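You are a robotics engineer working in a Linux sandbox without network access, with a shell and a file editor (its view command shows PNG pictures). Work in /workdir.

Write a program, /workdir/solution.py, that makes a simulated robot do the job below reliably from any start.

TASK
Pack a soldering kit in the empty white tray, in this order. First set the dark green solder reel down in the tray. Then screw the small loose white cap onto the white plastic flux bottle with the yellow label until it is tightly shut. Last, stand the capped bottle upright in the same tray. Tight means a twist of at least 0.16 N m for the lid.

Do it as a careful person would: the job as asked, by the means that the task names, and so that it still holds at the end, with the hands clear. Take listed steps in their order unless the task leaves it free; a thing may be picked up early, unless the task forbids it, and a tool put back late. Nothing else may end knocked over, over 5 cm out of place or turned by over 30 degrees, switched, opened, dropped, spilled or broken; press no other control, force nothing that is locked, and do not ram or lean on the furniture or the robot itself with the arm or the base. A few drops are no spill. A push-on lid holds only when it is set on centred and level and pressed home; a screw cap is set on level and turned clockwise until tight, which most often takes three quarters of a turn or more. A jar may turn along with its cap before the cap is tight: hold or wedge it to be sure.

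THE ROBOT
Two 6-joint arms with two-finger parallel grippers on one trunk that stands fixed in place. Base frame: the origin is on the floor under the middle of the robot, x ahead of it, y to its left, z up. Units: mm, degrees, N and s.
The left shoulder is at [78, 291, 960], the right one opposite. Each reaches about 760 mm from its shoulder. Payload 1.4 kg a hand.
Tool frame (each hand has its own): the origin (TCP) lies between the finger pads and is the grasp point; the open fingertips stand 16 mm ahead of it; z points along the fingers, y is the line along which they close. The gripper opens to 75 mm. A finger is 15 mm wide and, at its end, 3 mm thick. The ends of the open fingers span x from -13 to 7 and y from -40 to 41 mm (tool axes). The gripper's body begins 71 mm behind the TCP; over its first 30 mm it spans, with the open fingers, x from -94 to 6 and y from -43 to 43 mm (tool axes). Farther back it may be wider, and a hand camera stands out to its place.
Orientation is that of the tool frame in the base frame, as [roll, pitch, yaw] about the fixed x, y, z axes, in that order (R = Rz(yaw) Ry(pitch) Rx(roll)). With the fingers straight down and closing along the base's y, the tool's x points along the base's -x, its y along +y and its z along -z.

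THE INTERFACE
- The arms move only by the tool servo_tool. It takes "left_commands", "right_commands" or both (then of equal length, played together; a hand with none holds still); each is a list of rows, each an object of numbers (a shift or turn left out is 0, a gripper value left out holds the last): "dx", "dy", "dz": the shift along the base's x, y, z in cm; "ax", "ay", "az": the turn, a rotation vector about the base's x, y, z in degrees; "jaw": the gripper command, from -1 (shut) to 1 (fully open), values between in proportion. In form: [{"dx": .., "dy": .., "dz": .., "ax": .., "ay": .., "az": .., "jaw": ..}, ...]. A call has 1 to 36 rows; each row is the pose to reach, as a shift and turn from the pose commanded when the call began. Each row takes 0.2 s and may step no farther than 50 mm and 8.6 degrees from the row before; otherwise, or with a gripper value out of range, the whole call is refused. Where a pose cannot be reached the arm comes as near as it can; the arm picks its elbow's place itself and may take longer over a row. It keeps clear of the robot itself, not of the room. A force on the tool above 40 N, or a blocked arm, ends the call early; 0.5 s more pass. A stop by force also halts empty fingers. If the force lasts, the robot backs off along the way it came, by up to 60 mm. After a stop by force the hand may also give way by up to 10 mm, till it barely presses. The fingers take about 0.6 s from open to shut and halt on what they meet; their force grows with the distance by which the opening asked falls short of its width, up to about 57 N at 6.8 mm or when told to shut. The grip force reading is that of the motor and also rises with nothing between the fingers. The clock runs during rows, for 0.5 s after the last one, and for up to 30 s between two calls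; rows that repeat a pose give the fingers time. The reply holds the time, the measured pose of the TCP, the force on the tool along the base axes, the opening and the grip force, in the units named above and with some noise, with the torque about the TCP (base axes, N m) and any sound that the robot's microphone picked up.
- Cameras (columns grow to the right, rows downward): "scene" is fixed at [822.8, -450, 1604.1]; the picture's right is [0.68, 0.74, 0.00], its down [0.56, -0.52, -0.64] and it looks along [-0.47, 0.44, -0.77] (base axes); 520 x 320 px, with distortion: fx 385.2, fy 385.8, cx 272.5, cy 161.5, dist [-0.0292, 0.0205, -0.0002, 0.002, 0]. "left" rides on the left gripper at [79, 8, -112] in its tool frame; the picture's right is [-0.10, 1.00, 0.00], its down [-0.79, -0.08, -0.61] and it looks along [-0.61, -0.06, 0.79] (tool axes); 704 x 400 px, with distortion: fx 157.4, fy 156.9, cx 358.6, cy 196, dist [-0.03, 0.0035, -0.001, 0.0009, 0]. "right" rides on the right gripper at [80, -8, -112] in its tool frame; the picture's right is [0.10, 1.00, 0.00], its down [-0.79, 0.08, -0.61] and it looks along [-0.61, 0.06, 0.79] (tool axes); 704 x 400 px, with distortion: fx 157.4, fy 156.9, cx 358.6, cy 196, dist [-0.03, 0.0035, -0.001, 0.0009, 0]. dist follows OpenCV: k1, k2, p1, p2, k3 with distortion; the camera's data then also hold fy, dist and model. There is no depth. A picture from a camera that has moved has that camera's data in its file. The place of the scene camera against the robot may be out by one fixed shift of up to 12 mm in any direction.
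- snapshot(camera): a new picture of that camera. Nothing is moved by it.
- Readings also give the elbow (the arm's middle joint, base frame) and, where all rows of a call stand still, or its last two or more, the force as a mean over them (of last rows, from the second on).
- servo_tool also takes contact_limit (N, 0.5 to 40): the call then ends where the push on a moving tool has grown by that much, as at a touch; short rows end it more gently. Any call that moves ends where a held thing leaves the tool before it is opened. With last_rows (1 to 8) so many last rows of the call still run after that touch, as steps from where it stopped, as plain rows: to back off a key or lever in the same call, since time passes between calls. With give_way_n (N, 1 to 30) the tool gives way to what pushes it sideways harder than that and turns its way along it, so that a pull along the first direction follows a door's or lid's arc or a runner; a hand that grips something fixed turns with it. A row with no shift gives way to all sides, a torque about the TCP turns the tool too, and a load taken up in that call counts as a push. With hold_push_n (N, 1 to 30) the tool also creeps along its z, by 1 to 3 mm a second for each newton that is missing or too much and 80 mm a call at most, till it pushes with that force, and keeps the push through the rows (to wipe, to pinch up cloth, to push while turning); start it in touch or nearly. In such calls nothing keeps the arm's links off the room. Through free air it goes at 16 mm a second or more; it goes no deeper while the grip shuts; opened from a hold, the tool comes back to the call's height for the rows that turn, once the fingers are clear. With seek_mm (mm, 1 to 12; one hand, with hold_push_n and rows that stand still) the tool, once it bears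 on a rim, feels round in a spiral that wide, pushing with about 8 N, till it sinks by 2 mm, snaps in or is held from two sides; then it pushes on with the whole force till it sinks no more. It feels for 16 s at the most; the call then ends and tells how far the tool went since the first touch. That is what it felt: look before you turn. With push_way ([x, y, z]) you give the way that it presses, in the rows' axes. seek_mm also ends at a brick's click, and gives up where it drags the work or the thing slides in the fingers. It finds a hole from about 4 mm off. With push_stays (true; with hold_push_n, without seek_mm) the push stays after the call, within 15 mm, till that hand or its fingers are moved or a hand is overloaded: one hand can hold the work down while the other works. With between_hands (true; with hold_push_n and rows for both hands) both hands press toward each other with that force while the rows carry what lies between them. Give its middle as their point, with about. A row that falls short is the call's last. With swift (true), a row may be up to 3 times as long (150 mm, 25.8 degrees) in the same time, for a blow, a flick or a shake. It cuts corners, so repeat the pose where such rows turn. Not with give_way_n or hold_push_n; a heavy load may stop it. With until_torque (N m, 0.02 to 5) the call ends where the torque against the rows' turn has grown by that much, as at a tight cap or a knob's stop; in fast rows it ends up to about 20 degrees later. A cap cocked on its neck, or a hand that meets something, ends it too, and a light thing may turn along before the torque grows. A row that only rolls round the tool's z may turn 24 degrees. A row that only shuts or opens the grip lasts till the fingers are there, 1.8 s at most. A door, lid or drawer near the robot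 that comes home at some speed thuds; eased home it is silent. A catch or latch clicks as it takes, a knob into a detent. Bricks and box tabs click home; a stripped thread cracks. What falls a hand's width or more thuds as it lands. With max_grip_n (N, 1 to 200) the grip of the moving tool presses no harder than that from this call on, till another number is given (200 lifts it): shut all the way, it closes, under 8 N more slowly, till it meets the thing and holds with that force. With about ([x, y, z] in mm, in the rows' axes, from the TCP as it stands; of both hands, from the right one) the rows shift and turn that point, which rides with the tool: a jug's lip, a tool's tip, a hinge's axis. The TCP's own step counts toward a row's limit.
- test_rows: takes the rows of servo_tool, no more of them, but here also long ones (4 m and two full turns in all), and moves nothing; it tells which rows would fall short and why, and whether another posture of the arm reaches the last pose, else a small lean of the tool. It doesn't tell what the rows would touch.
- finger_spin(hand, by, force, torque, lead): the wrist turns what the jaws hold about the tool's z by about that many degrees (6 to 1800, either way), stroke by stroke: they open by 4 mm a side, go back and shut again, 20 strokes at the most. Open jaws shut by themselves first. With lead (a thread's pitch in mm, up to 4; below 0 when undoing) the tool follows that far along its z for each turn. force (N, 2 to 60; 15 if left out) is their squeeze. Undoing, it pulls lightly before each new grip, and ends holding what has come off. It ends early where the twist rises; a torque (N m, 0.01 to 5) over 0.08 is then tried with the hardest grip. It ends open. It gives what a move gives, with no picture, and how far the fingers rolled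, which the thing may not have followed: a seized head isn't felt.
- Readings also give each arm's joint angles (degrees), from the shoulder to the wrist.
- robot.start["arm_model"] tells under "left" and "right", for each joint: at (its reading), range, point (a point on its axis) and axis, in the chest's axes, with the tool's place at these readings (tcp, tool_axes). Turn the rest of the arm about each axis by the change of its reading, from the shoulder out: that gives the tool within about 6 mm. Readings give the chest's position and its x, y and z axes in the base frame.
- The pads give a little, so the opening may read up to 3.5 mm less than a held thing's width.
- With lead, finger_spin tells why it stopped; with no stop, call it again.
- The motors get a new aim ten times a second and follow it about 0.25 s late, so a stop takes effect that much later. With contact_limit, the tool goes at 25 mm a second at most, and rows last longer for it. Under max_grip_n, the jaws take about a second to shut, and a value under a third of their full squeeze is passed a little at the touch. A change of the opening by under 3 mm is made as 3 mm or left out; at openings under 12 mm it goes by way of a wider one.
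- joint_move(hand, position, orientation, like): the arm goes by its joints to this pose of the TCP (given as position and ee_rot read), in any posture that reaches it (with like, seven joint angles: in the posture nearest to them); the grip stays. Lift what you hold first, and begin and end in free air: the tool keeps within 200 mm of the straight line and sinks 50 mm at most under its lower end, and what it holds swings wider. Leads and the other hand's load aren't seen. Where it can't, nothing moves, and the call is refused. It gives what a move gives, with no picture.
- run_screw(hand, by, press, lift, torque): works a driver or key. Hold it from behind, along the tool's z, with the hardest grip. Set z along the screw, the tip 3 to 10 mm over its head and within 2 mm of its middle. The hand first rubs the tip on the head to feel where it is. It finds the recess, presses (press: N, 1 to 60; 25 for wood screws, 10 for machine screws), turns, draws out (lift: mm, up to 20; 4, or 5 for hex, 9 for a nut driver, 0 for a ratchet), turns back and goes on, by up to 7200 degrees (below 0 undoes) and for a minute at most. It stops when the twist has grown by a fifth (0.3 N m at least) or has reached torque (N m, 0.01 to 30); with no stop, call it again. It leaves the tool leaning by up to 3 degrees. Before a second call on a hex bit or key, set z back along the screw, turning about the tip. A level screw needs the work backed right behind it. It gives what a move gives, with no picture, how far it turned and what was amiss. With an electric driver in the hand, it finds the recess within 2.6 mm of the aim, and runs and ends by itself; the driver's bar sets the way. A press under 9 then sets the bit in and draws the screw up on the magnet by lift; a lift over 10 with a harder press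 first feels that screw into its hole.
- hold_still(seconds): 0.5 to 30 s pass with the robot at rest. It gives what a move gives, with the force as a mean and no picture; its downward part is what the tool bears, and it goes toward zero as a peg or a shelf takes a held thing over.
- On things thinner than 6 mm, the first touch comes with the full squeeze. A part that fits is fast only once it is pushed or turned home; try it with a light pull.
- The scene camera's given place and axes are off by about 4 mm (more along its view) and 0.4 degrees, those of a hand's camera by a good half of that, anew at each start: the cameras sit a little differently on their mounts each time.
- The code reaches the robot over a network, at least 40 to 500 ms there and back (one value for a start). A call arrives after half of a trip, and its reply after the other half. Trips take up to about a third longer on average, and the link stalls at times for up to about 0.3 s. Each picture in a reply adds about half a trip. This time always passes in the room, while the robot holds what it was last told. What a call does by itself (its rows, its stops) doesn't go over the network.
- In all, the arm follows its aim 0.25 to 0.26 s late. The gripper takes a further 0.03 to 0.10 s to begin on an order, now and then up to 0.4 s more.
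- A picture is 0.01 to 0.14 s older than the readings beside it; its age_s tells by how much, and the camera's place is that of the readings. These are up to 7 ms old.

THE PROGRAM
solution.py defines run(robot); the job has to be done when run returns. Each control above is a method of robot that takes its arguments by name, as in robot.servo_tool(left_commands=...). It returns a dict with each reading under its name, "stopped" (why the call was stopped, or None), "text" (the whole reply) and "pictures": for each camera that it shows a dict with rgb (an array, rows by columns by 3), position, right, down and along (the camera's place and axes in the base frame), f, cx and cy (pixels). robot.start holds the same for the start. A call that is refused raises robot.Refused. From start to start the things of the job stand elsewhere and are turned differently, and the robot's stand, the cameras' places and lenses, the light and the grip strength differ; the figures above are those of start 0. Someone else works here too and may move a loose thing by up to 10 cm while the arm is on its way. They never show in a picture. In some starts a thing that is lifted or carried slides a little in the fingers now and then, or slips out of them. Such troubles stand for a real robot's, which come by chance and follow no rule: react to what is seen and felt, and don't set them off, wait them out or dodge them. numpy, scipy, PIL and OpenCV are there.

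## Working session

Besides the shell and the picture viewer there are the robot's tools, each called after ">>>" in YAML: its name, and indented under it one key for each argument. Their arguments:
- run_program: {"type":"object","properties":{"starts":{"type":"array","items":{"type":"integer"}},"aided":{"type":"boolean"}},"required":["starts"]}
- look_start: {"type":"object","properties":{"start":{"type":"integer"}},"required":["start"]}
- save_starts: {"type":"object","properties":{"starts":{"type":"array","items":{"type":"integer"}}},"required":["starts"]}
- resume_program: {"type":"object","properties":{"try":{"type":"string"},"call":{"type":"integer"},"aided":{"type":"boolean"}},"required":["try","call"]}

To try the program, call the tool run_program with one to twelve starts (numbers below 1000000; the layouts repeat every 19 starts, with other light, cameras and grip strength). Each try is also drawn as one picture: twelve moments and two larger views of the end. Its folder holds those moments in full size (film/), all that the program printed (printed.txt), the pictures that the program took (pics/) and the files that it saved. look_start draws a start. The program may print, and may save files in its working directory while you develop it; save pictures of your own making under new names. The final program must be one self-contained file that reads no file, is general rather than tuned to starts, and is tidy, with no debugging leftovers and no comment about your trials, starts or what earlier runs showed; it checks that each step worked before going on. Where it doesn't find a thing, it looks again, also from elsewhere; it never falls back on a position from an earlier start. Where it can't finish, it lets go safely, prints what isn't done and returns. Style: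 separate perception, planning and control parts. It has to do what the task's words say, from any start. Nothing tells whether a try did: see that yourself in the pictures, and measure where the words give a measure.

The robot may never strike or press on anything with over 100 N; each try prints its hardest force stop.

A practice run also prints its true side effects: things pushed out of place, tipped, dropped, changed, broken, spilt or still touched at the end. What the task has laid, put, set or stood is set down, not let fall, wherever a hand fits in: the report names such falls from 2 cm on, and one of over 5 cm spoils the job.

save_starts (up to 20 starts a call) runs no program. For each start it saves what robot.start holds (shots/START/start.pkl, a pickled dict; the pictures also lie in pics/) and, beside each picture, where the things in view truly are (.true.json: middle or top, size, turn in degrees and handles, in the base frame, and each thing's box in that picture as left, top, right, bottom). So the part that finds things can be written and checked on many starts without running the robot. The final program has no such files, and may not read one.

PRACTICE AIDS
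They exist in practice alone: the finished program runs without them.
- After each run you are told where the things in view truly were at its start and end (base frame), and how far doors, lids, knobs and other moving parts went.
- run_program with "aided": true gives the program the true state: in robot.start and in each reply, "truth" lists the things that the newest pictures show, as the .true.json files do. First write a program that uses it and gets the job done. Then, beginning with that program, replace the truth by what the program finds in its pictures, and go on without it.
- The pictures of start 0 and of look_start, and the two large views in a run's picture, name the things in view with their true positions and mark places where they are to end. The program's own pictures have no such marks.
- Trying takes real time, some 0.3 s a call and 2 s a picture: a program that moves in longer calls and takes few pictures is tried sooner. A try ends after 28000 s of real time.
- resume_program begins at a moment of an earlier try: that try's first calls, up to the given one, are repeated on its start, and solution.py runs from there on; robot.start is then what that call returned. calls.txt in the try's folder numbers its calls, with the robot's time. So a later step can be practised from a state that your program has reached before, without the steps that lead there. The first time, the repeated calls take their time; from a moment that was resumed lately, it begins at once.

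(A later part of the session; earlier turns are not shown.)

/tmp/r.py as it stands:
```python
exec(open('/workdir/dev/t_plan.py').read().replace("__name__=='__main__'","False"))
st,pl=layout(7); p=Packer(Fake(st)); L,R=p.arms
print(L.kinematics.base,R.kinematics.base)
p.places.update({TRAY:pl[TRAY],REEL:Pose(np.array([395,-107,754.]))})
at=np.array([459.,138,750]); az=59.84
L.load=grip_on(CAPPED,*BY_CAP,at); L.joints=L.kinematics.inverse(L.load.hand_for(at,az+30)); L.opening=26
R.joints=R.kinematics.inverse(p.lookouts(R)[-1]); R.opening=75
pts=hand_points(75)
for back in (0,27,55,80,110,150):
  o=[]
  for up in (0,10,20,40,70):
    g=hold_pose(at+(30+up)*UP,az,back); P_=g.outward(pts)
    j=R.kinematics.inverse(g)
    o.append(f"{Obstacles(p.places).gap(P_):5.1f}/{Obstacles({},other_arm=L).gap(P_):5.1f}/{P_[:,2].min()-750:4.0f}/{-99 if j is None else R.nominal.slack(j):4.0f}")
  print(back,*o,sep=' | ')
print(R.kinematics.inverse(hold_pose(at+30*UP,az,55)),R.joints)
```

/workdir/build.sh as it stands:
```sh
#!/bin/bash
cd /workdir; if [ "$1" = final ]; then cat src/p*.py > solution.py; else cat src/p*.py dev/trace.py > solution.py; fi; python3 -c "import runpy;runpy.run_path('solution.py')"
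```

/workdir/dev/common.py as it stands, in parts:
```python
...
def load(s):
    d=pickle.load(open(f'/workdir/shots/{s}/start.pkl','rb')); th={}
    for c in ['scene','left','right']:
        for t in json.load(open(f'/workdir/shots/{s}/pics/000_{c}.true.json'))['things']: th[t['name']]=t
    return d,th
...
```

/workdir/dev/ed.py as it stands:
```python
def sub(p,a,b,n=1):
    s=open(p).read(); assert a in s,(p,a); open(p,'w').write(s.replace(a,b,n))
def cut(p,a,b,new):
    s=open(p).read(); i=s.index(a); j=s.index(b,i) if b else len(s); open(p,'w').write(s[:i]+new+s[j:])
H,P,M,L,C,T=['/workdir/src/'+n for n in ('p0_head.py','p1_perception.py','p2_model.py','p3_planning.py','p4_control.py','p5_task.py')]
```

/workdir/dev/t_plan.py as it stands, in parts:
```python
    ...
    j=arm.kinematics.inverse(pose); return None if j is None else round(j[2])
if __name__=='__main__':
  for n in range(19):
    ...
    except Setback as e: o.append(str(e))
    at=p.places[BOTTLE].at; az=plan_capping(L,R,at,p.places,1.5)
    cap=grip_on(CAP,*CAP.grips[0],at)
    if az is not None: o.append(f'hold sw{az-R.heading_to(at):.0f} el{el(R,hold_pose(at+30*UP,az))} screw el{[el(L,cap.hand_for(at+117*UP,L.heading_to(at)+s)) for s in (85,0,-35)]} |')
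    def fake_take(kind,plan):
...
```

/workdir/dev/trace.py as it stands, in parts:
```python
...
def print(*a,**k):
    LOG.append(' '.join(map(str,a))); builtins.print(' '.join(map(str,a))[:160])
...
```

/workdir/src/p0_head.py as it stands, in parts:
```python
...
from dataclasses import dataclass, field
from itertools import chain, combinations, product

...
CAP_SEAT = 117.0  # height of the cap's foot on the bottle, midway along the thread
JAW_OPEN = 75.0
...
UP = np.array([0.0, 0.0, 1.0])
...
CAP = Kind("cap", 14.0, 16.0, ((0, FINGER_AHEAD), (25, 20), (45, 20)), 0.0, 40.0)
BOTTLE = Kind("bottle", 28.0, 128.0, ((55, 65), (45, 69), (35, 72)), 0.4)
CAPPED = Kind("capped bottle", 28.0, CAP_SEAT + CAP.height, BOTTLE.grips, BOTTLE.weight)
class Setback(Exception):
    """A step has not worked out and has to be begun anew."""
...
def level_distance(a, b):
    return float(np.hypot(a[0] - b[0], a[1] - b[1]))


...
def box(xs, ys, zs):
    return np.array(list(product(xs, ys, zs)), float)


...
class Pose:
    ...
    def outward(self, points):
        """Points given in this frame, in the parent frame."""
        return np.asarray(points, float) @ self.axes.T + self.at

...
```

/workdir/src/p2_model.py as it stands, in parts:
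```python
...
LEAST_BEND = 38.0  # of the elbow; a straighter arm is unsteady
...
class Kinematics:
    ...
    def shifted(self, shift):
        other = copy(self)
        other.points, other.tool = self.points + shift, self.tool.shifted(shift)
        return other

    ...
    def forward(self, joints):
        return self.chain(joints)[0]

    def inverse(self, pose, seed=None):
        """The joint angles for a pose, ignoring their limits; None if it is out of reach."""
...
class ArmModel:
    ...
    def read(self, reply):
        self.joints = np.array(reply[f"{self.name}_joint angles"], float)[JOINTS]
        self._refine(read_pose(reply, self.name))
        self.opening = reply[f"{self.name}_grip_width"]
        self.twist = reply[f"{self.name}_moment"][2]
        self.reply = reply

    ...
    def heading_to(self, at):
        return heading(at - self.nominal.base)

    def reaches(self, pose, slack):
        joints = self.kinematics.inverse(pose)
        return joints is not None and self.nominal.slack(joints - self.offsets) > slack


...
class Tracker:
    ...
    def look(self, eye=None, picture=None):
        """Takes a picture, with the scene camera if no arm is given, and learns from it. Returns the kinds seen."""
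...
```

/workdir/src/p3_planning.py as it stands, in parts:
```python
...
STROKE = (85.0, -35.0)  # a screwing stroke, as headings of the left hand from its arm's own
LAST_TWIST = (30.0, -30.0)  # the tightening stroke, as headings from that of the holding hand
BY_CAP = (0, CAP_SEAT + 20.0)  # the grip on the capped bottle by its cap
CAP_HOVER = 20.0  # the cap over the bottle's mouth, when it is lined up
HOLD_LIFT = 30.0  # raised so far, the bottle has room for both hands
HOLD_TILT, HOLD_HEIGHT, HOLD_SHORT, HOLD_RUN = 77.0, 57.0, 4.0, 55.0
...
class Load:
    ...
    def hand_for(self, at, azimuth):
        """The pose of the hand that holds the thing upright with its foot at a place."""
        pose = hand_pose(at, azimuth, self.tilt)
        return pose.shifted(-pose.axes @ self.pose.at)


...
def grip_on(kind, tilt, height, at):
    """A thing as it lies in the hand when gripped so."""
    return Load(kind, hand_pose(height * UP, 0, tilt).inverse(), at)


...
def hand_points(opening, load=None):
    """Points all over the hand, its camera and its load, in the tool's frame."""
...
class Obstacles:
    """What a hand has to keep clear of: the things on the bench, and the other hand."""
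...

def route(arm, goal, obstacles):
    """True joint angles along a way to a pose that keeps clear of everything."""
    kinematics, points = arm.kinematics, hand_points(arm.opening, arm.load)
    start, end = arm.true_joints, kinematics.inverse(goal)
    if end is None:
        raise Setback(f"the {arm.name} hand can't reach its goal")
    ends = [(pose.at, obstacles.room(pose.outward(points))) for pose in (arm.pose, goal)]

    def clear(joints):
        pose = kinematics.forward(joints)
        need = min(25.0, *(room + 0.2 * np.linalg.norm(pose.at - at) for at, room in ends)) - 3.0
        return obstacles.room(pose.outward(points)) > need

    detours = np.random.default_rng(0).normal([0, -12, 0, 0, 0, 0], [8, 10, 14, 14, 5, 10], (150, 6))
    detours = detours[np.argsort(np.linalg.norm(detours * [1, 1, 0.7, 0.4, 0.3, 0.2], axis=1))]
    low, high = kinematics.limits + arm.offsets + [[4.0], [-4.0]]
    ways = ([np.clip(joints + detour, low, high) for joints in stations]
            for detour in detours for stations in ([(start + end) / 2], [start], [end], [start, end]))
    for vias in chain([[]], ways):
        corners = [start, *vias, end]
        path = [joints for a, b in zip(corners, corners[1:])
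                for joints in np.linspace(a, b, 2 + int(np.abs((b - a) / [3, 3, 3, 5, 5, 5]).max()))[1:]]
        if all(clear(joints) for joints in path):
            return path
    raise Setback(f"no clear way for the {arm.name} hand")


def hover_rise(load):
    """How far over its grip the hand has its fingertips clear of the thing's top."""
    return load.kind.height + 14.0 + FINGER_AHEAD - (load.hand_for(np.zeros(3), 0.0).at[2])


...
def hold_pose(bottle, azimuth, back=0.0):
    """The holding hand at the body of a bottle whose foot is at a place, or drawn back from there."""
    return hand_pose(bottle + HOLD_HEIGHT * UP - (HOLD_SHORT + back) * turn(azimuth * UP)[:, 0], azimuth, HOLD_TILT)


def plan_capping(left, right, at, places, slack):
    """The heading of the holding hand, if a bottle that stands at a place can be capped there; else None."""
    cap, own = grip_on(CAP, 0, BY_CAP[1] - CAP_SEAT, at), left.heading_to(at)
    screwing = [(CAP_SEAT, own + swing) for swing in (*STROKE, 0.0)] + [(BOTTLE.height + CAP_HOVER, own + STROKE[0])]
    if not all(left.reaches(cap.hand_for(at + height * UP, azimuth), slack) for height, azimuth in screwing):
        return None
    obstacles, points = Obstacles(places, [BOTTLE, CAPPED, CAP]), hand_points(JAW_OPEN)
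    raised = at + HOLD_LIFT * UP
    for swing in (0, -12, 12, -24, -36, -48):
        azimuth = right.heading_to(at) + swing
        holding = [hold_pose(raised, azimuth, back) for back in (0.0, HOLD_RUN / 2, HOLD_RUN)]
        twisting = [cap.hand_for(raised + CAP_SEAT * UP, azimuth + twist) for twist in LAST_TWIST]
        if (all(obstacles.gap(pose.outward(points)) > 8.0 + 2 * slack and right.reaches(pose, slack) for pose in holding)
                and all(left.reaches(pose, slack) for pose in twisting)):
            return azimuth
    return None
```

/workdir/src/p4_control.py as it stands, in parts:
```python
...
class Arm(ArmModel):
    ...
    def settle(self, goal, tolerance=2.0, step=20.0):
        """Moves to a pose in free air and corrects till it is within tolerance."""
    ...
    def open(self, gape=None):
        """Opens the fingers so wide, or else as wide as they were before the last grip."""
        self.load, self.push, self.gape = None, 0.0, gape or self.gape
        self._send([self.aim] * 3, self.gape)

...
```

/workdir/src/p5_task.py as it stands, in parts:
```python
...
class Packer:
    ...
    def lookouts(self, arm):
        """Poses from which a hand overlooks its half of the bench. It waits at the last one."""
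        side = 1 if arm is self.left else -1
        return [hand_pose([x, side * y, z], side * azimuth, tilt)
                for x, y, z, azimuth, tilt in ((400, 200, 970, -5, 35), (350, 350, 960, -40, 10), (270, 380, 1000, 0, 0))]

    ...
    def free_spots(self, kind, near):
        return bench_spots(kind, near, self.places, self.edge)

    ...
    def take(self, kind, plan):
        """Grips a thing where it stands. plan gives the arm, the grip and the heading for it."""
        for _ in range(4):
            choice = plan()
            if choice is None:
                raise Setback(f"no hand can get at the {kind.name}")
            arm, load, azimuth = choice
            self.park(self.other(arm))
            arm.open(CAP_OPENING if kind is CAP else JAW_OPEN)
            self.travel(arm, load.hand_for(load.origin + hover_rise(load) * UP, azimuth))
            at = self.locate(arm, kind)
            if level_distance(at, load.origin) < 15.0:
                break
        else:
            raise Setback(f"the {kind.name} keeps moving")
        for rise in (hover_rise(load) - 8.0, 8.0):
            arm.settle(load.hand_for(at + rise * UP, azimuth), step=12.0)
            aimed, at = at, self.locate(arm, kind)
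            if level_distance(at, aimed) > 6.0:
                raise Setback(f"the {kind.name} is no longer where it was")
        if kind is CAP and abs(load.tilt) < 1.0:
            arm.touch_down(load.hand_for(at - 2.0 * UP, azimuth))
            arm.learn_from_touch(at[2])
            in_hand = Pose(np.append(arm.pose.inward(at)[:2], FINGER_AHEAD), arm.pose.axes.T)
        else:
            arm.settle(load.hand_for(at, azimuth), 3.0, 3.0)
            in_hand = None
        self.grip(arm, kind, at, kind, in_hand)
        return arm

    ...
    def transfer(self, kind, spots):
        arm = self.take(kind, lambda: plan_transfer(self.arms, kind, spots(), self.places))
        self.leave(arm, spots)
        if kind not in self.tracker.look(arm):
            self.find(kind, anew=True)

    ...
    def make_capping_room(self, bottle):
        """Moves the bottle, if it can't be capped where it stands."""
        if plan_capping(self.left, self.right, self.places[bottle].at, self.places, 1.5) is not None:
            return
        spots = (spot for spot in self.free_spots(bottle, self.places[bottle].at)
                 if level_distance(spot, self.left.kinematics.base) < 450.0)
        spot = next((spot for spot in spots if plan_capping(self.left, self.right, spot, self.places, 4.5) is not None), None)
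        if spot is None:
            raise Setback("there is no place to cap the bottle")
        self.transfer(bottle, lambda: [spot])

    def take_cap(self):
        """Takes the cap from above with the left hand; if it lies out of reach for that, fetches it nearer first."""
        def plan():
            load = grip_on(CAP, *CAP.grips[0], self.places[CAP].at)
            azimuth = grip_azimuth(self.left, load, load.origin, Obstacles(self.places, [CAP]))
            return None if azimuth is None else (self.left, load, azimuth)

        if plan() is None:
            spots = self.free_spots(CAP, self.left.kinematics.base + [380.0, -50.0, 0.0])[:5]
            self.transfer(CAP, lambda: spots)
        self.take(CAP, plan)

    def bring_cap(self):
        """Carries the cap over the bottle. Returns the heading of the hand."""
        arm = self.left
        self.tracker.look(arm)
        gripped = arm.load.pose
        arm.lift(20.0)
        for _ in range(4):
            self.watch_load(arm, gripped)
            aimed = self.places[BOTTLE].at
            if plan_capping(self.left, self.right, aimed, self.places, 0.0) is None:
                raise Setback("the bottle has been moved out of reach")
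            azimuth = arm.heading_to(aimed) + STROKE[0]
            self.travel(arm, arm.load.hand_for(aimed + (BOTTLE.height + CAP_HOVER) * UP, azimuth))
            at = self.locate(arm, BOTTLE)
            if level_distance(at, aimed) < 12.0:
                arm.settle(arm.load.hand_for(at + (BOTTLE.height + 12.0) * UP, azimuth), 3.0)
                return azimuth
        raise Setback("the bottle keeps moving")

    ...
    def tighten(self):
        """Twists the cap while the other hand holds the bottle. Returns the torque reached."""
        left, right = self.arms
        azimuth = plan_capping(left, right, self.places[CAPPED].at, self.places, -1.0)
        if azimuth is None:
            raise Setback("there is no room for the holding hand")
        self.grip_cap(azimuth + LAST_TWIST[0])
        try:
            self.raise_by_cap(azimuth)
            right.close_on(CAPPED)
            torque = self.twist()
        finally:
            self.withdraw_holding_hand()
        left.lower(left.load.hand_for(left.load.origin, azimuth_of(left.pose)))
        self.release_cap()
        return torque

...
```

View /workdir/view/a.png

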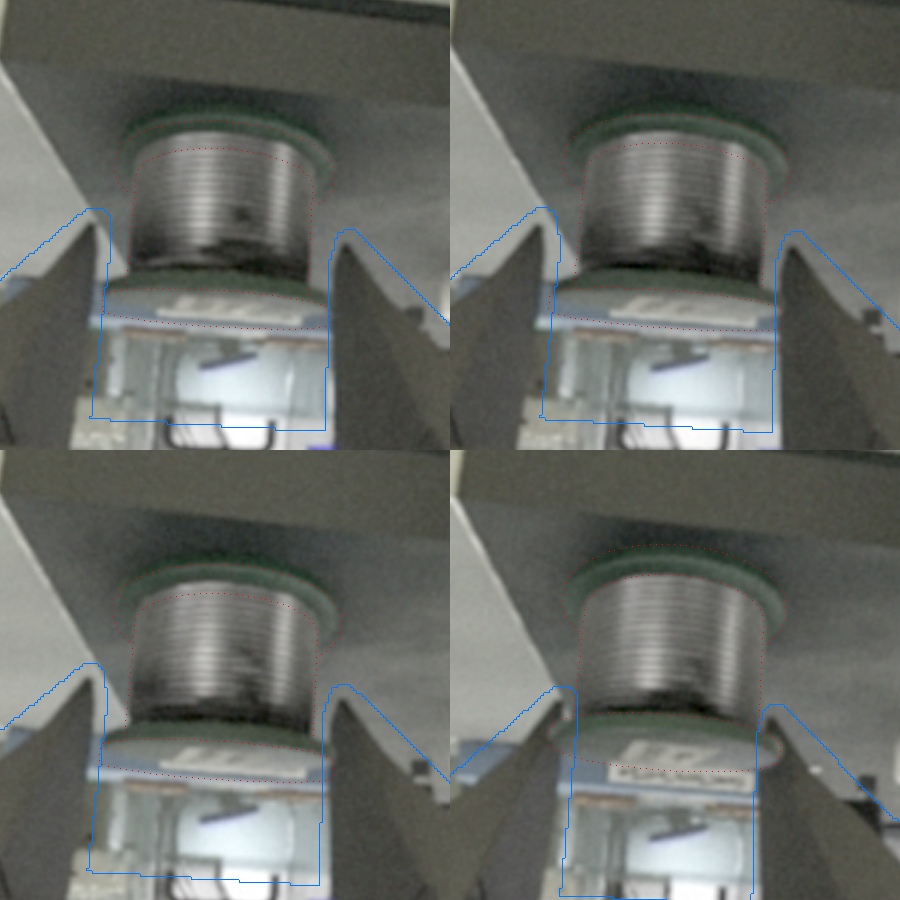

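```bash
cd /workdir && python3 - <<'E'
exec(open('dev/ed.py').read())
cut(L,"def route(arm, goal, obstacles):","def hover_rise",'''def detours(kinematics, start, end):
    """Sets of joint angles to pass on the way between two postures, the likeliest to serve first."""
    yield []
    shifts = box((0, -60, 60), (0, -60, 60), (30, 70))
    for shift in shifts[np.argsort(np.linalg.norm(shifts, axis=1))]:
        first, last = (kinematics.inverse(kinematics.forward(joints).shifted(shift), joints) for joints in (start, end))
        yield from (vias for vias in ([first], [last], [first, last]) if all(joints is not None for joints in vias))
    bends = np.random.default_rng(0).normal([0, -12, 0, 0, 0, 0], [8, 10, 14, 14, 5, 10], (150, 6))
    for bend in bends[np.argsort(np.linalg.norm(bends * [1, 1, 0.7, 0.4, 0.3, 0.2], axis=1))]:
        yield from ([joints + bend for joints in vias] for vias in ([(start + end) / 2], [start], [end], [start, end]))


def route(arm, goal, obstacles):
    """True joint angles along a way to a pose that keeps clear of everything."""
    kinematics, points = arm.kinematics, hand_points(arm.opening, arm.load)
    start, end = arm.true_joints, kinematics.inverse(goal)
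    if end is None:
        raise Setback(f"the {arm.name} hand can't reach its goal")
    ends = [(pose.at, obstacles.room(pose.outward(points))) for pose in (arm.pose, goal)]
    low, high = kinematics.limits + arm.offsets + [[4.0], [-4.0]]
    low[2] = LEAST_BEND

    def clear(joints, margin):
        pose = kinematics.forward(joints)
        need = min(margin, *(room + 0.2 * np.linalg.norm(pose.at - at) for at, room in ends)) - 3.0
        return obstacles.room(pose.outward(points)) > need

    for margin in (25.0, 13.0):
        for vias in detours(kinematics, start, end):
            corners = [start, *(np.clip(joints, low, high) for joints in vias), end]
            path = [joints for a, b in zip(corners, corners[1:])
                    for joints in np.linspace(a, b, 2 + int(np.abs((b - a) / [2, 2, 3, 5, 5, 5]).max()))[1:]]
            if all(clear(joints, margin) for joints in path):
                return path
    raise Setback(f"no clear way for the {arm.name} hand")


''')
cut(L,"def plan_capping(",None,'''def plan_capping(left, right, at, places, slack, room):
    """The heading of the holding hand, if a bottle can be capped at a place with that much to spare; else None."""
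    obstacles, points = Obstacles(places, [BOTTLE, CAPPED, CAP]), hand_points(JAW_OPEN)
    raised, options = at + HOLD_LIFT * UP, []
    for swing in (0, -12, 12, -24, -36, -48):
        azimuth = right.heading_to(at) + swing
        holding = [hold_pose(raised, azimuth, back) for back in (0.0, HOLD_RUN / 2, HOLD_RUN)]
        gap = min(obstacles.gap(pose.outward(points)) for pose in holding)
        if gap > room:
            options.append((abs(swing) / 5 - min(gap, 30.0), azimuth, holding))
    cap, own = grip_on(CAP, 0, BY_CAP[1] - CAP_SEAT, at), left.heading_to(at)
    screwing = [(BOTTLE.height + CAP_HOVER, own + STROKE[0])] + [(CAP_SEAT, own + swing) for swing in (0.0, *STROKE)]
    if options and all(left.reaches(cap.hand_for(at + height * UP, azimuth), slack) for height, azimuth in screwing):
        for _, azimuth, holding in sorted(options, key=lambda option: option[0]):
            twisting = [cap.hand_for(raised + CAP_SEAT * UP, azimuth + twist) for twist in LAST_TWIST]
            if all(right.reaches(pose, slack) for pose in holding) and all(left.reaches(pose, slack) for pose in twisting):
                return azimuth
    return None


def capping_spot(left, right, spots, places):
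    """The first of the spots where a bottle can be capped with ample room, or else with enough of it."""
    spots = [spot for spot in spots if level_distance(spot, left.kinematics.base) < 450.0]
    for slack, room in ((4.5, 30.0), (4.5, 18.0), (2.5, 12.0)):
        for spot in spots:
            if plan_capping(left, right, spot, places, slack, room) is not None:
                return spot
    raise Setback("there is no place to cap the bottle")


''')
sub(L,"HOLD_LIFT = 30.0","HOLD_LIFT = 33.0")
cut(T,"        if plan_capping(self.left, self.right, self.places[bottle].at","    def take_cap",'''        at = self.places[bottle].at
        if plan_capping(*self.arms, at, self.places, 1.5, 14.0) is None:
            spot = capping_spot(*self.arms, self.free_spots(bottle, at), self.places)
            self.transfer(bottle, lambda: [spot])

''')
sub(T,"plan_capping(self.left, self.right, aimed, self.places, 0.0)","plan_capping(*self.arms, aimed, self.places, 0.0, 6.0)")
sub(T,"plan_capping(left, right, self.places[CAPPED].at, self.places, -1.0)","plan_capping(left, right, self.places[CAPPED].at, self.places, -1.0, 7.0)")
cut(T,"        for rise in (hover_rise(load) - 8.0, 8.0):","        if kind is CAP and abs",'''        for rise in (hover_rise(load) - 8.0, 8.0):
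            arm.settle(load.hand_for(at + rise * UP, azimuth), step=12.0)
            seen = kind in self.tracker.look(arm) or rise == 8.0  # between the fingers it may be hard to make out
            if not seen or kind not in self.places or level_distance(at, self.places[kind].at) > 6.0:
                raise Setback(f"the {kind.name} is no longer where it was")
            at = self.places[kind].at
''')
sub(H,"from itertools import chain, combinations, product","from itertools import combinations, product")
sub('dev/t_plan.py',"plan_capping(L,R,at,p.places,1.5)","plan_capping(L,R,at,p.places,1.5,7)")
sub('dev/t_plan.py',"    if az is not None: o.append(f'hold sw","    if az is not None: o.append(f'gap {min(Obstacles(p.places,[BOTTLE,CAP]).gap(hold_pose(at+HOLD_LIFT*UP,az,b).outward(hand_points(75))) for b in (0,27,55)):.0f} {entry(p,at,az)} hold sw")
sub('dev/t_plan.py',"if __name__==",'''def entry(p,at,az):
    L,R=p.arms; t=time.time(); keep=p.places.pop(BOTTLE); cap=p.places.pop(CAP); o=''
    L.load=grip_on(CAPPED,*BY_CAP,at); L.joints=L.kinematics.inverse(L.load.hand_for(at,az+30)); L.opening=26
    R.joints=R.kinematics.inverse(p.lookouts(R)[-1]); R.opening=75
    try: o+=f"in{len(route(R,hold_pose(at+HOLD_LIFT*UP,az,HOLD_RUN),p.obstacles(R)))}"
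    except Setback: o+='NOWAY'
    R.joints=R.kinematics.inverse(hold_pose(at+HOLD_LIFT*UP,az,HOLD_RUN)); L.joints=L.kinematics.inverse(L.load.hand_for(at+28*UP,az)); L.load=None; L.opening=44; p.places[CAPPED]=keep
    try: o+=f" out{len(route(R,p.lookouts(R)[-1],p.obstacles(R)))}"
    except Setback: o+=' NOWAY'
    p.places.pop(CAPPED); p.places[BOTTLE]=keep; p.places[CAP]=cap
    return o+f' {time.time()-t:.1f}s'
if __name__==''')
E
./build.sh && time OMP_NUM_THREADS=1 python3 dev/t_plan.py | cut -c1-220; python3 - <<'E'
s=open('/tmp/r.py').read()+"\nt=time.time();print(len(route(R,hold_pose(at+33*UP,az,55),p.obstacles(R))),time.time()-t)"
exec(s.replace("print(back","(0 and print)and print(back"))
E
```

```text
0 reel r t45 sw0/20 el130/94 | gap 50 in36 out36 0.1s hold sw0 el120 screw el[84, 68, 72] | cap sw0 el92 | capp l t55 sw0/0 el145/107 |
1 reel r t45 sw0/0 el148/129 | gap 100 in40 out40 0.2s hold sw0 el116 screw el[96, 83, 86] | cap sw-20 el61 | capp l t55 sw0/20 el153/73 |
2 reel r t45 sw0/0 el127/122 | gap 25 in43 out37 0.2s hold sw0 el88 screw el[69, 47, 52] | cap sw60 el87 | capp l t55 sw0/0 el135/88 |
3 reel r t45 sw0/0 el125/111 | bott l t55 sw0/0 el130/135 | moved 26 | gap 53 in36 out36 0.1s hold sw0 el98 screw el[69, 48, 53] | cap sw20 el93 | capp l t55 sw0/-20 el135/84 |
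4 reel r t45 sw0/0 el116/103 | gap 50 in36 out36 0.2s hold sw0 el104 screw el[70, 49, 54] | cap sw100 el68 | capp l t55 sw0/-20 el136/99 |
5 reel r t45 sw0/60 el115/112 | gap 32 in38 out38 0.2s hold sw0 el130 screw el[75, 57, 61] | cap sw60 el97 | capp l t55 sw0/0 el139/99 |
6 reel r t45 sw0/-20 el102/113 | gap 56 in37 out37 0.1s hold sw0 el92 screw el[69, 49, 54] | cap sw40 el68 | capp l t55 sw0/0 el136/93 |
7 reel r t45 sw0/40 el162/131 | bott l t55 sw0/0 el135/139 | moved 54 | gap 29 in55 out47 5.9s hold sw-36 el97 screw el[75, 57, 61] | cap sw80 el106 | capp l t55 sw0/0 el139/134 |
8 reel r t45 sw0/60 el137/89 | gap 52 in38 out38 0.2s hold sw0 el134 screw el[66, 42, 48] | cap sw0 el59 | capp l t55 sw0/0 el134/53 |
9 reel r t45 sw20/0 el65/108 | bott l t55 sw0/0 el130/136 | moved 24 | gap 60 in35 out40 0.1s hold sw0 el110 screw el[70, 49, 54] | cap sw100 el52 | capp l t55 sw0/0 el136/91 |
10 reel r t45 sw0/40 el118/105 | gap 56 in39 out39 0.2s hold sw0 el120 screw el[94, 81, 84] | cap sw0 el65 | capp l t55 sw0/-40 el152/73 |
11 reel r t45 sw0/-20 el109/116 | bott l t55 sw0/0 el132/139 | moved 39 | gap 46 in52 out46 11.1s hold sw-36 el93 screw el[74, 56, 60] | cap sw40 el72 | capp l t55 sw0/0 el139/105 |
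12 reel r t45 sw0/40 el124/104 | bott l t55 sw0/0 el132/139 | moved 28 | gap 49 in57 out55 20.3s hold sw-48 el63 screw el[75, 58, 62] | cap sw80 el107 | capp l t55 sw0/-20 el139/128 |
13 reel r t45 sw80/0 el119/149 | bott l t55 sw0/0 el133/137 | moved 57 | gap 50 in58 out55 6.8s hold sw-12 el122 screw el[72, 53, 57] | cap sw100 el112 | capp l t55 sw0/0 el137/107 |
14 reel r t45 sw0/0 el105/125 | gap 43 in42 out36 0.2s hold sw0 el103 screw el[68, 47, 52] | cap sw20 el51 | capp l t55 sw0/0 el135/98 |
15 reel r t45 sw0/20 el153/111 | gap 41 in60 out56 8.8s hold sw-36 el108 screw el[93, 80, 83] | cap sw0 el98 | capp l t55 sw0/0 el151/130 |
16 reel r t45 sw0/40 el151/107 | gap 50 in38 out38 0.2s hold sw0 el130 screw el[79, 62, 66] | cap sw0 el81 | capp l t55 sw0/-40 el142/78 |
17 reel r t45 sw40/20 el100/98 | bott l t55 sw0/0 el120/139 | moved 132 | gap 100 in42 out42 0.2s hold sw0 el45 screw el[75, 57, 61] | cap sw-40 el78 | capp l t55 sw0/0 el139/95 |
18 reel r t45 sw60/-20 el88/120 | bott l t55 sw0/0 el135/139 | moved 21 | gap 33 in40 out40 0.2s hold sw-12 el102 screw el[74, 56, 60] | cap sw0 el78 | capp l t55 sw0/0 el139/92 |
[ 59.9 300.1 919.2] [  59.9 -299.9  919.2]
[ 41.06  41.95 123.33 -61.57  71.72  -4.38] [-17.51  -1.15 101.22  79.94  90.   -17.51]
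42 16.48729395866394
real	0m59.701s
user	0m59.525s
sys	0m0.159s
```

```bash
cd /workdir && python3 - <<'E'
exec(open('dev/ed.py').read())
sub(L,"            if all(clear(joints, margin) for joints in path):","            if all(clear(path[k], margin) and clear(path[-1 - k], margin) for k in range((len(path) + 1) // 2)):")
E
./build.sh && time OMP_NUM_THREADS=1 python3 dev/t_plan.py | grep -o '^[0-9]* \|gap.*s hold' | paste - - | tr '\n' ';'
```

```text
0 	gap 50 in36 out36 0.2s hold;1 	gap 100 in40 out40 0.1s hold;2 	gap 25 in43 out37 0.1s hold;3 	gap 53 in36 out36 0.1s hold;4 	gap 50 in36 out36 0.1s hold;5 	gap 32 in38 out38 0.1s hold;6 	gap 56 in37 out37 0.1s hold;7 	gap 29 in55 out47 2.1s hold;8 	gap 52 in38 out38 0.1s hold;9 	gap 60 in35 out40 0.1s hold;10 	gap 56 in39 out39 0.1s hold;11 	gap 46 in52 out46 3.2s hold;12 	gap 49 in57 out55 7.3s hold;13 	gap 50 in58 out55 2.7s hold;14 	gap 43 in42 out36 0.1s hold;15 	gap 41 in60 out56 2.3s hold;16 	gap 50 in38 out38 0.1s hold;17 	gap 100 in42 out42 0.2s hold;18 	gap 33 in40 out40 0.1s hold;
real	0m24.111s
user	0m23.977s
sys	0m0.135s
```

>>> run_program:
  starts: [7,9,10,11,12,13,14,15,16,17,18]
  aided: true

```text
start 7: the program ran to its end; ended at 698 s after 313 calls; force stops 0; side effects: none; picture: runs/026_start7/film.png
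truly, at the start (base frame, mm): solder reel middle [359.0, -295.0, 772.0], turned 176.0 degrees; parts tray middle [394.0, -55.0, 765.0], turned 0.0 degrees; flux bottle middle [488.0, 184.0, 814.0], turned -68.0 degrees; lid middle [416.0, 220.0, 758.0], turned -90.0 degrees
truly, at the end (base frame, mm): solder reel middle [395.0, -104.0, 776.0], turned -104.0 degrees; parts tray middle [394.0, -55.0, 765.0], turned 0.0 degrees; flux bottle middle [453.0, 102.0, 814.0], turned 169.0 degrees; lid middle [453.0, 102.0, 874.0], turned -96.0 degrees; test button middle [655.0, -410.0, 794.0], slid to -0.0 (shut 0.0, open 3.0); inspect button middle [672.0, 440.0, 808.0], slid to -0.0 (shut 0.0, open 3.0); tester hood middle [673.0, -265.0, 837.0], turned to -0.0 degrees (shut 0.0, open 92.0)
truly, parts that move: inspect button slides from 0 (shut) to 3 (open) mm: -0 at the start, -0 to -0 on the way, -0 at the end; read code button slides from 0 (shut) to 3 (open) mm: -0 at the start, -0 to -0 on the way, -0 at the end; calibrate button slides from 0 (shut) to 3 (open) mm: -0 at the start, -0 to -0 on the way, -0 at the end; tester hood turns from 0 (shut) to 92 (open) degrees: -0 at the start, -0 to -0 on the way, -0 at the end; test button slides from 0 (shut) to 3 (open) mm: -0 at the start, -0 to -0 on the way, -0 at the end; tool drawer slides from 0 (shut) to 380 (open) mm: 0 at the start, 0 to 0 on the way, 0 at the end; spares drawer slides from 0 (shut) to 380 (open) mm: 0 at the start, 0 to 0 on the way, 0 at the end
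While trying to screw the cap tightly onto the bottle: the right arm was stopped: out of reach.
While trying to screw the cap tightly onto the bottle: the right arm was stopped: out of reach.
While trying to screw the cap tightly onto the bottle: the right arm was stopped: out of reach.
While trying to screw the cap tightly onto the bottle: the right arm was stopped: out of reach.
While trying to screw the cap tightly onto the bottle: the right arm was stopped: out of reach.
Not done: screw the cap tightly onto the bottle; stand the capped bottle in the tray; check the packed kit.

start 9: the program ran to its end; ended at 349 s after 205 calls; force stops 0; side effects: none; picture: runs/026_start9/film.png
truly, at the start (base frame, mm): solder reel middle [675.0, -319.0, 772.0], turned 104.0 degrees; parts tray middle [521.0, -131.0, 765.0], turned -142.0 degrees; flux bottle middle [489.0, 124.0, 814.0], turned 175.0 degrees; lid middle [570.0, 270.0, 758.0], turned -90.0 degrees
truly, at the end (base frame, mm): solder reel middle [547.0, -171.0, 776.0], turned 100.0 degrees; parts tray middle [521.0, -131.0, 765.0], turned -142.0 degrees; flux bottle middle [508.0, -92.0, 818.0], turned -171.0 degrees; lid middle [508.0, -92.0, 877.0], turned -19.0 degrees
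truly, parts that move: tester hood turns from 0 (shut) to 92 (open) degrees: -0 at the start, -0 to -0 on the way, -0 at the end; test button slides from 0 (shut) to 3 (open) mm: -0 at the start, -0 to -0 on the way, -0 at the end; tool drawer slides from 0 (shut) to 380 (open) mm: 0 at the start, 0 to 0 on the way, 0 at the end; spares drawer slides from 0 (shut) to 380 (open) mm: 0 at the start, 0 to 0 on the way, 0 at the end; inspect button slides from 0 (shut) to 3 (open) mm: -0 at the start, -0 to -0 on the way, -0 at the end; read code button slides from 0 (shut) to 3 (open) mm: -0 at the start, -0 to -0 on the way, -0 at the end; calibrate button slides from 0 (shut) to 3 (open) mm: -0 at the start, -0 to -0 on the way, -0 at the end
The cap is tight: both hands felt at least 0.55 N m.
While trying to stand the capped bottle in the tray: the capped bottle stands beside the tray.
The kit is packed.

start 10: the program ran to its end; ended at 266 s after 149 calls; force stops 0; side effects: none; picture: runs/026_start10/film.png
truly, at the start (base frame, mm): solder reel middle [525.0, -397.0, 772.0], turned -44.0 degrees; parts tray middle [524.0, -86.0, 765.0], turned 169.0 degrees; flux bottle middle [398.0, 141.0, 814.0], turned 144.0 degrees; lid middle [490.0, 214.0, 758.0], turned -90.0 degrees
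truly, at the end (base frame, mm): solder reel middle [515.0, -135.0, 776.0], turned 37.0 degrees; parts tray middle [524.0, -86.0, 765.0], turned 169.0 degrees; flux bottle middle [519.0, -43.0, 818.0], turned 121.0 degrees; lid middle [519.0, -43.0, 877.0], turned 48.0 degrees
truly, parts that move: inspect button slides from 0 (shut) to 3 (open) mm: -0 at the start, -0 to -0 on the way, -0 at the end; tester hood turns from 0 (shut) to 92 (open) degrees: -0 at the start, -0 to -0 on the way, -0 at the end; test button slides from 0 (shut) to 3 (open) mm: -0 at the start, -0 to -0 on the way, -0 at the end; tool drawer slides from 0 (shut) to 380 (open) mm: 0 at the start, 0 to 0 on the way, 0 at the end; belt speed dial turns from -90 (shut) to 90 (open) degrees: 0 at the start, 0 to 0 on the way, 0 at the end; spares drawer slides from 0 (shut) to 380 (open) mm: 0 at the start, 0 to 0 on the way, 0 at the end; read code button slides from 0 (shut) to 3 (open) mm: -0 at the start, -0 to -0 on the way, -0 at the end
The cap is tight: both hands felt at least 0.39 N m.
The kit is packed.

start 11: the program ran to its end; ended at 290 s after 169 calls; force stops 0; side effects: none; picture: runs/026_start11/film.png
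truly, at the start (base frame, mm): solder reel middle [560.0, -228.0, 772.0], turned -153.0 degrees; parts tray middle [486.0, -13.0, 765.0], turned -85.0 degrees; flux bottle middle [496.0, 170.0, 814.0], turned 95.0 degrees; lid middle [490.0, 239.0, 758.0], turned -90.0 degrees
truly, at the end (base frame, mm): solder reel middle [429.0, -17.0, 776.0], turned -147.0 degrees; parts tray middle [486.0, -13.0, 765.0], turned -85.0 degrees; flux bottle middle [526.0, -12.0, 818.0], turned 47.0 degrees
truly, parts that move: inspect button slides from 0 (shut) to 3 (open) mm: -0 at the start, -0 to -0 on the way, -0 at the end; tester hood turns from 0 (shut) to 92 (open) degrees: -0 at the start, -0 to -0 on the way, -0 at the end; test button slides from 0 (shut) to 3 (open) mm: -0 at the start, -0 to -0 on the way, -0 at the end; tool drawer slides from 0 (shut) to 380 (open) mm: 0 at the start, 0 to 0 on the way, 0 at the end; spares drawer slides from 0 (shut) to 380 (open) mm: 0 at the start, 0 to 0 on the way, 0 at the end; read code button slides from 0 (shut) to 3 (open) mm: -0 at the start, -0 to -0 on the way, -0 at the end; calibrate button slides from 0 (shut) to 3 (open) mm: -0 at the start, -0 to -0 on the way, -0 at the end
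The cap is tight: both hands felt at least 0.47 N m.
The kit is packed.

start 12: the program ran to its end; ended at 108 s after 71 calls; force stops 0; side effects: none; picture: runs/026_start12/film.png
truly, at the start (base frame, mm): solder reel middle [511.0, -243.0, 772.0], turned 41.0 degrees; parts tray middle [466.0, 17.0, 765.0], turned -179.0 degrees; flux bottle middle [502.0, 196.0, 814.0], turned 130.0 degrees; lid middle [419.0, 270.0, 758.0], turned -90.0 degrees; calibration plate middle [644.0, 95.0, 757.0], turned -86.0 degrees
truly, at the end (base frame, mm): solder reel middle [459.0, -36.0, 776.0], turned 67.0 degrees; parts tray middle [466.0, 17.0, 765.0], turned -179.0 degrees; flux bottle middle [502.0, 196.0, 814.0], turned 130.0 degrees; lid middle [419.0, 270.0, 758.0], turned -90.0 degrees
truly, parts that move: inspect button slides from 0 (shut) to 3 (open) mm: -0 at the start, -0 to -0 on the way, -0 at the end; tester hood turns from 0 (shut) to 92 (open) degrees: -0 at the start, -0 to -0 on the way, -0 at the end; test button slides from 0 (shut) to 3 (open) mm: -0 at the start, -0 to -0 on the way, -0 at the end; tool drawer slides from 0 (shut) to 380 (open) mm: 0 at the start, 0 to 0 on the way, 0 at the end; spares drawer slides from 0 (shut) to 380 (open) mm: 0 at the start, 0 to 0 on the way, 0 at the end
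While trying to screw the cap tightly onto the bottle: there is no place to cap the bottle.
While trying to screw the cap tightly onto the bottle: there is no place to cap the bottle.
While trying to screw the cap tightly onto the bottle: there is no place to cap the bottle.
While trying to screw the cap tightly onto the bottle: there is no place to cap the bottle.
While trying to screw the cap tightly onto the bottle: there is no place to cap the bottle.
Not done: screw the cap tightly onto the bottle; stand the capped bottle in the tray; check the packed kit.

start 13: the program ran to its end; ended at 355 s after 206 calls; force stops 0; side effects: none; picture: runs/026_start13/film.png
truly, at the start (base frame, mm): solder reel middle [387.0, -293.0, 772.0], turned 91.0 degrees; parts tray middle [420.0, -118.0, 765.0], turned -58.0 degrees; flux bottle middle [480.0, 130.0, 814.0], turned 147.0 degrees; lid middle [394.0, 170.0, 758.0], turned -90.0 degrees; test button middle [655.0, -460.0, 794.0], slid to -0.0 (shut 0.0, open 3.0)
truly, at the end (base frame, mm): solder reel middle [375.0, -146.0, 776.0], turned 37.0 degrees; parts tray middle [420.0, -118.0, 765.0], turned -58.0 degrees; flux bottle middle [455.0, -100.0, 818.0], turned 137.0 degrees; lid middle [455.0, -100.0, 877.0], turned -30.0 degrees; tester hood middle [673.0, -315.0, 837.0], turned to -0.0 degrees (shut 0.0, open 92.0); test button middle [655.0, -460.0, 794.0], slid to -0.0 (shut 0.0, open 3.0); inspect button middle [672.0, 390.0, 808.0], slid to -0.0 (shut 0.0, open 3.0)
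truly, parts that move: test button slides from 0 (shut) to 3 (open) mm: -0 at the start, -0 to -0 on the way, -0 at the end; inspect button slides from 0 (shut) to 3 (open) mm: -0 at the start, -0 to -0 on the way, -0 at the end; read code button slides from 0 (shut) to 3 (open) mm: -0 at the start, -0 to -0 on the way, -0 at the end; calibrate button slides from 0 (shut) to 3 (open) mm: -0 at the start, -0 to -0 on the way, -0 at the end; blue bar lamp switch turns from -35 (shut) to 35 (open) degrees: 35 at the start, 35 to 35 on the way, 35 at the end; tester hood turns from 0 (shut) to 92 (open) degrees: -0 at the start, -0 to -0 on the way, -0 at the end; tool drawer slides from 0 (shut) to 380 (open) mm: 0 at the start, 0 to 0 on the way, 0 at the end; spares drawer slides from 0 (shut) to 380 (open) mm: 0 at the start, 0 to 0 on the way, 0 at the end
While trying to set the reel down in the tray: the reel has slid in the fingers.
The cap is tight: both hands felt at least 0.48 N m.
The kit is packed.

start 14: the program ran to its end; ended at 332 s after 175 calls; force stops 0; side effects: none; picture: runs/026_start14/film.png
truly, at the start (base frame, mm): solder reel middle [578.0, -311.0, 772.0], turned -159.0 degrees; parts tray middle [500.0, -67.0, 765.0], turned 123.0 degrees; flux bottle middle [477.0, 151.0, 814.0], turned -34.0 degrees; lid middle [519.0, 220.0, 758.0], turned -90.0 degrees
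truly, at the end (base frame, mm): solder reel middle [456.0, -94.0, 776.0], turned -132.0 degrees; parts tray middle [500.0, -67.0, 765.0], turned 123.0 degrees; flux bottle middle [545.0, -62.0, 818.0], turned -55.0 degrees; lid middle [545.0, -62.0, 877.0], turned 33.0 degrees
truly, parts that move: inspect button slides from 0 (shut) to 3 (open) mm: -0 at the start, -0 to -0 on the way, -0 at the end; read code button slides from 0 (shut) to 3 (open) mm: -0 at the start, -0 to -0 on the way, -0 at the end; tester hood turns from 0 (shut) to 92 (open) degrees: -0 at the start, -0 to -0 on the way, -0 at the end; test button slides from 0 (shut) to 3 (open) mm: -0 at the start, -0 to -0 on the way, -0 at the end; tool drawer slides from 0 (shut) to 380 (open) mm: 0 at the start, 0 to 0 on the way, 0 at the end; spares drawer slides from 0 (shut) to 380 (open) mm: 0 at the start, 0 to 0 on the way, 0 at the end; calibrate button slides from 0 (shut) to 3 (open) mm: -0 at the start, -0 to -0 on the way, -0 at the end
While trying to set the reel down in the tray: the right arm was stopped: stopped in row 5 (right hand): the held thing left the tool; the commanded pose is now
The cap is tight: both hands felt at least 0.54 N m.
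The kit is packed.

start 15: the program ran to its end; ended at 423 s after 220 calls; force stops 0; side effects: none; picture: runs/026_start15/film.png
truly, at the start (base frame, mm): solder reel middle [384.0, -204.0, 772.0], turned 51.0 degrees; parts tray middle [430.0, -38.0, 765.0], turned 86.0 degrees; flux bottle middle [402.0, 142.0, 814.0], turned 150.0 degrees; lid middle [415.0, 270.0, 758.0], turned -90.0 degrees; test button middle [655.0, -360.0, 794.0], slid to -0.0 (shut 0.0, open 3.0); calibration plate middle [640.0, 95.0, 757.0], turned -86.0 degrees; power board middle [690.0, 232.0, 781.0], turned -90.0 degrees; power board middle [690.0, 305.0, 781.0], turned -92.0 degrees
truly, at the end (base frame, mm): solder reel middle [474.0, -43.0, 776.0], turned 87.0 degrees; parts tray middle [430.0, -38.0, 765.0], turned 86.0 degrees; flux bottle middle [389.0, -20.0, 818.0], turned 122.0 degrees; lid middle [389.0, -20.0, 877.0], turned 40.0 degrees; test button middle [655.0, -360.0, 794.0], slid to -0.0 (shut 0.0, open 3.0)
truly, parts that move: test button slides from 0 (shut) to 3 (open) mm: -0 at the start, -0 to -0 on the way, -0 at the end; inspect button slides from 0 (shut) to 3 (open) mm: -0 at the start, -0 to -0 on the way, -0 at the end; read code button slides from 0 (shut) to 3 (open) mm: -0 at the start, -0 to -0 on the way, -0 at the end; calibrate button slides from 0 (shut) to 3 (open) mm: -0 at the start, -0 to -0 on the way, -0 at the end; tester hood turns from 0 (shut) to 92 (open) degrees: -0 at the start, -0 to -0 on the way, -0 at the end; tool drawer slides from 0 (shut) to 380 (open) mm: 0 at the start, 0 to 0 on the way, 0 at the end; spares drawer slides from 0 (shut) to 380 (open) mm: 0 at the start, 0 to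 0 on the way, 0 at the end; stock cupboard door turns from 0 (shut) to 110 (open) degrees: 0 at the start, 0 to 0 on the way, 0 at the end
While trying to screw the cap tightly onto the bottle: the cap won't go onto the neck.
The cap is tight: both hands felt at least 0.51 N m.
While trying to stand the capped bottle in the tray: the right arm was stopped: out of reach.
The kit is packed.

start 16: the program ran to its end; ended at 269 s after 163 calls; force stops 0; side effects: none; picture: runs/026_start16/film.png
truly, at the start (base frame, mm): solder reel middle [407.0, -318.0, 772.0], turned 102.0 degrees; parts tray middle [512.0, -88.0, 765.0], turned 176.0 degrees; flux bottle middle [415.0, 81.0, 814.0], turned -135.0 degrees; lid middle [456.0, 220.0, 758.0], turned -90.0 degrees
truly, at the end (base frame, mm): solder reel middle [506.0, -138.0, 776.0], turned 144.0 degrees; parts tray middle [512.0, -88.0, 765.0], turned 176.0 degrees; flux bottle middle [531.0, -51.0, 818.0], turned -169.0 degrees; lid middle [531.0, -51.0, 877.0], turned 31.0 degrees
truly, parts that move: inspect button slides from 0 (shut) to 3 (open) mm: -0 at the start, -0 to -0 on the way, -0 at the end; read code button slides from 0 (shut) to 3 (open) mm: -0 at the start, -0 to -0 on the way, -0 at the end; tester hood turns from 0 (shut) to 92 (open) degrees: -0 at the start, -0 to -0 on the way, -0 at the end; test button slides from 0 (shut) to 3 (open) mm: -0 at the start, -0 to -0 on the way, -0 at the end; tool drawer slides from 0 (shut) to 380 (open) mm: 0 at the start, 0 to 0 on the way, 0 at the end; spares drawer slides from 0 (shut) to 380 (open) mm: 0 at the start, 0 to 0 on the way, 0 at the end; calibrate button slides from 0 (shut) to 3 (open) mm: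 -0 at the start, -0 to -0 on the way, -0 at the end; stock cupboard door turns from 0 (shut) to 110 (open) degrees: 0 at the start, 0 to 0 on the way, 0 at the end
While trying to set the reel down in the tray: the reel is no longer where it was.
The cap is tight: both hands felt at least 0.31 N m.
The kit is packed.

start 17: the program ran to its end; ended at 336 s after 159 calls; force stops 0; side effects: none; picture: runs/026_start17/film.png
truly, at the start (base frame, mm): solder reel middle [558.0, -274.0, 772.0], turned -151.0 degrees; parts tray middle [517.0, -125.0, 765.0], turned -97.0 degrees; flux bottle middle [548.0, 192.0, 814.0], turned -65.0 degrees; lid middle [472.0, 220.0, 758.0], turned -90.0 degrees
truly, at the end (base frame, mm): solder reel middle [565.0, -129.0, 776.0], turned 165.0 degrees; parts tray middle [517.0, -125.0, 765.0], turned -97.0 degrees; flux bottle middle [476.0, -136.0, 818.0], turned -107.0 degrees; lid middle [476.0, -136.0, 877.0], turned -17.0 degrees
truly, parts that move: tester hood turns from 0 (shut) to 92 (open) degrees: -0 at the start, -0 to -0 on the way, -0 at the end; tool drawer slides from 0 (shut) to 380 (open) mm: 0 at the start, 0 to 0 on the way, 0 at the end; test button slides from 0 (shut) to 3 (open) mm: -0 at the start, -0 to -0 on the way, -0 at the end; spares drawer slides from 0 (shut) to 380 (open) mm: 0 at the start, 0 to 0 on the way, 0 at the end; inspect button slides from 0 (shut) to 3 (open) mm: -0 at the start, -0 to -0 on the way, -0 at the end; read code button slides from 0 (shut) to 3 (open) mm: -0 at the start, -0 to -0 on the way, -0 at the end; calibrate button slides from 0 (shut) to 3 (open) mm: -0 at the start, -0 to -0 on the way, -0 at the end; stock cupboard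 door turns from 0 (shut) to 110 (open) degrees: 0 at the start, 0 to 0 on the way, 0 at the end
The cap is tight: both hands felt at least 0.34 N m.
The kit is packed.

start 18: the program ran to its end; ended at 96 s after 73 calls; force stops 0; side effects: none; picture: runs/026_start18/film.png
truly, at the start (base frame, mm): solder reel middle [542.0, -199.0, 772.0], turned 134.0 degrees; parts tray middle [499.0, -60.0, 765.0], turned -90.0 degrees; flux bottle middle [472.0, 140.0, 814.0], turned -119.0 degrees; lid middle [469.0, 270.0, 758.0], turned -90.0 degrees
truly, at the end (base frame, mm): solder reel middle [546.0, -58.0, 776.0], turned 109.0 degrees; parts tray middle [499.0, -60.0, 765.0], turned -90.0 degrees; flux bottle middle [472.0, 140.0, 814.0], turned -119.0 degrees; lid middle [469.0, 270.0, 758.0], turned -90.0 degrees
truly, parts that move: tester hood turns from 0 (shut) to 92 (open) degrees: -0 at the start, -0 to -0 on the way, -0 at the end; test button slides from 0 (shut) to 3 (open) mm: -0 at the start, -0 to -0 on the way, -0 at the end; tool drawer slides from 0 (shut) to 380 (open) mm: 0 at the start, 0 to 0 on the way, 0 at the end; spares drawer slides from 0 (shut) to 380 (open) mm: 0 at the start, 0 to 0 on the way, 0 at the end
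While trying to screw the cap tightly onto the bottle: there is no place to cap the bottle.
While trying to screw the cap tightly onto the bottle: there is no place to cap the bottle.
While trying to screw the cap tightly onto the bottle: there is no place to cap the bottle.
While trying to screw the cap tightly onto the bottle: there is no place to cap the bottle.
While trying to screw the cap tightly onto the bottle: there is no place to cap the bottle.
Not done: screw the cap tightly onto the bottle; stand the capped bottle in the tray; check the packed kit.
```

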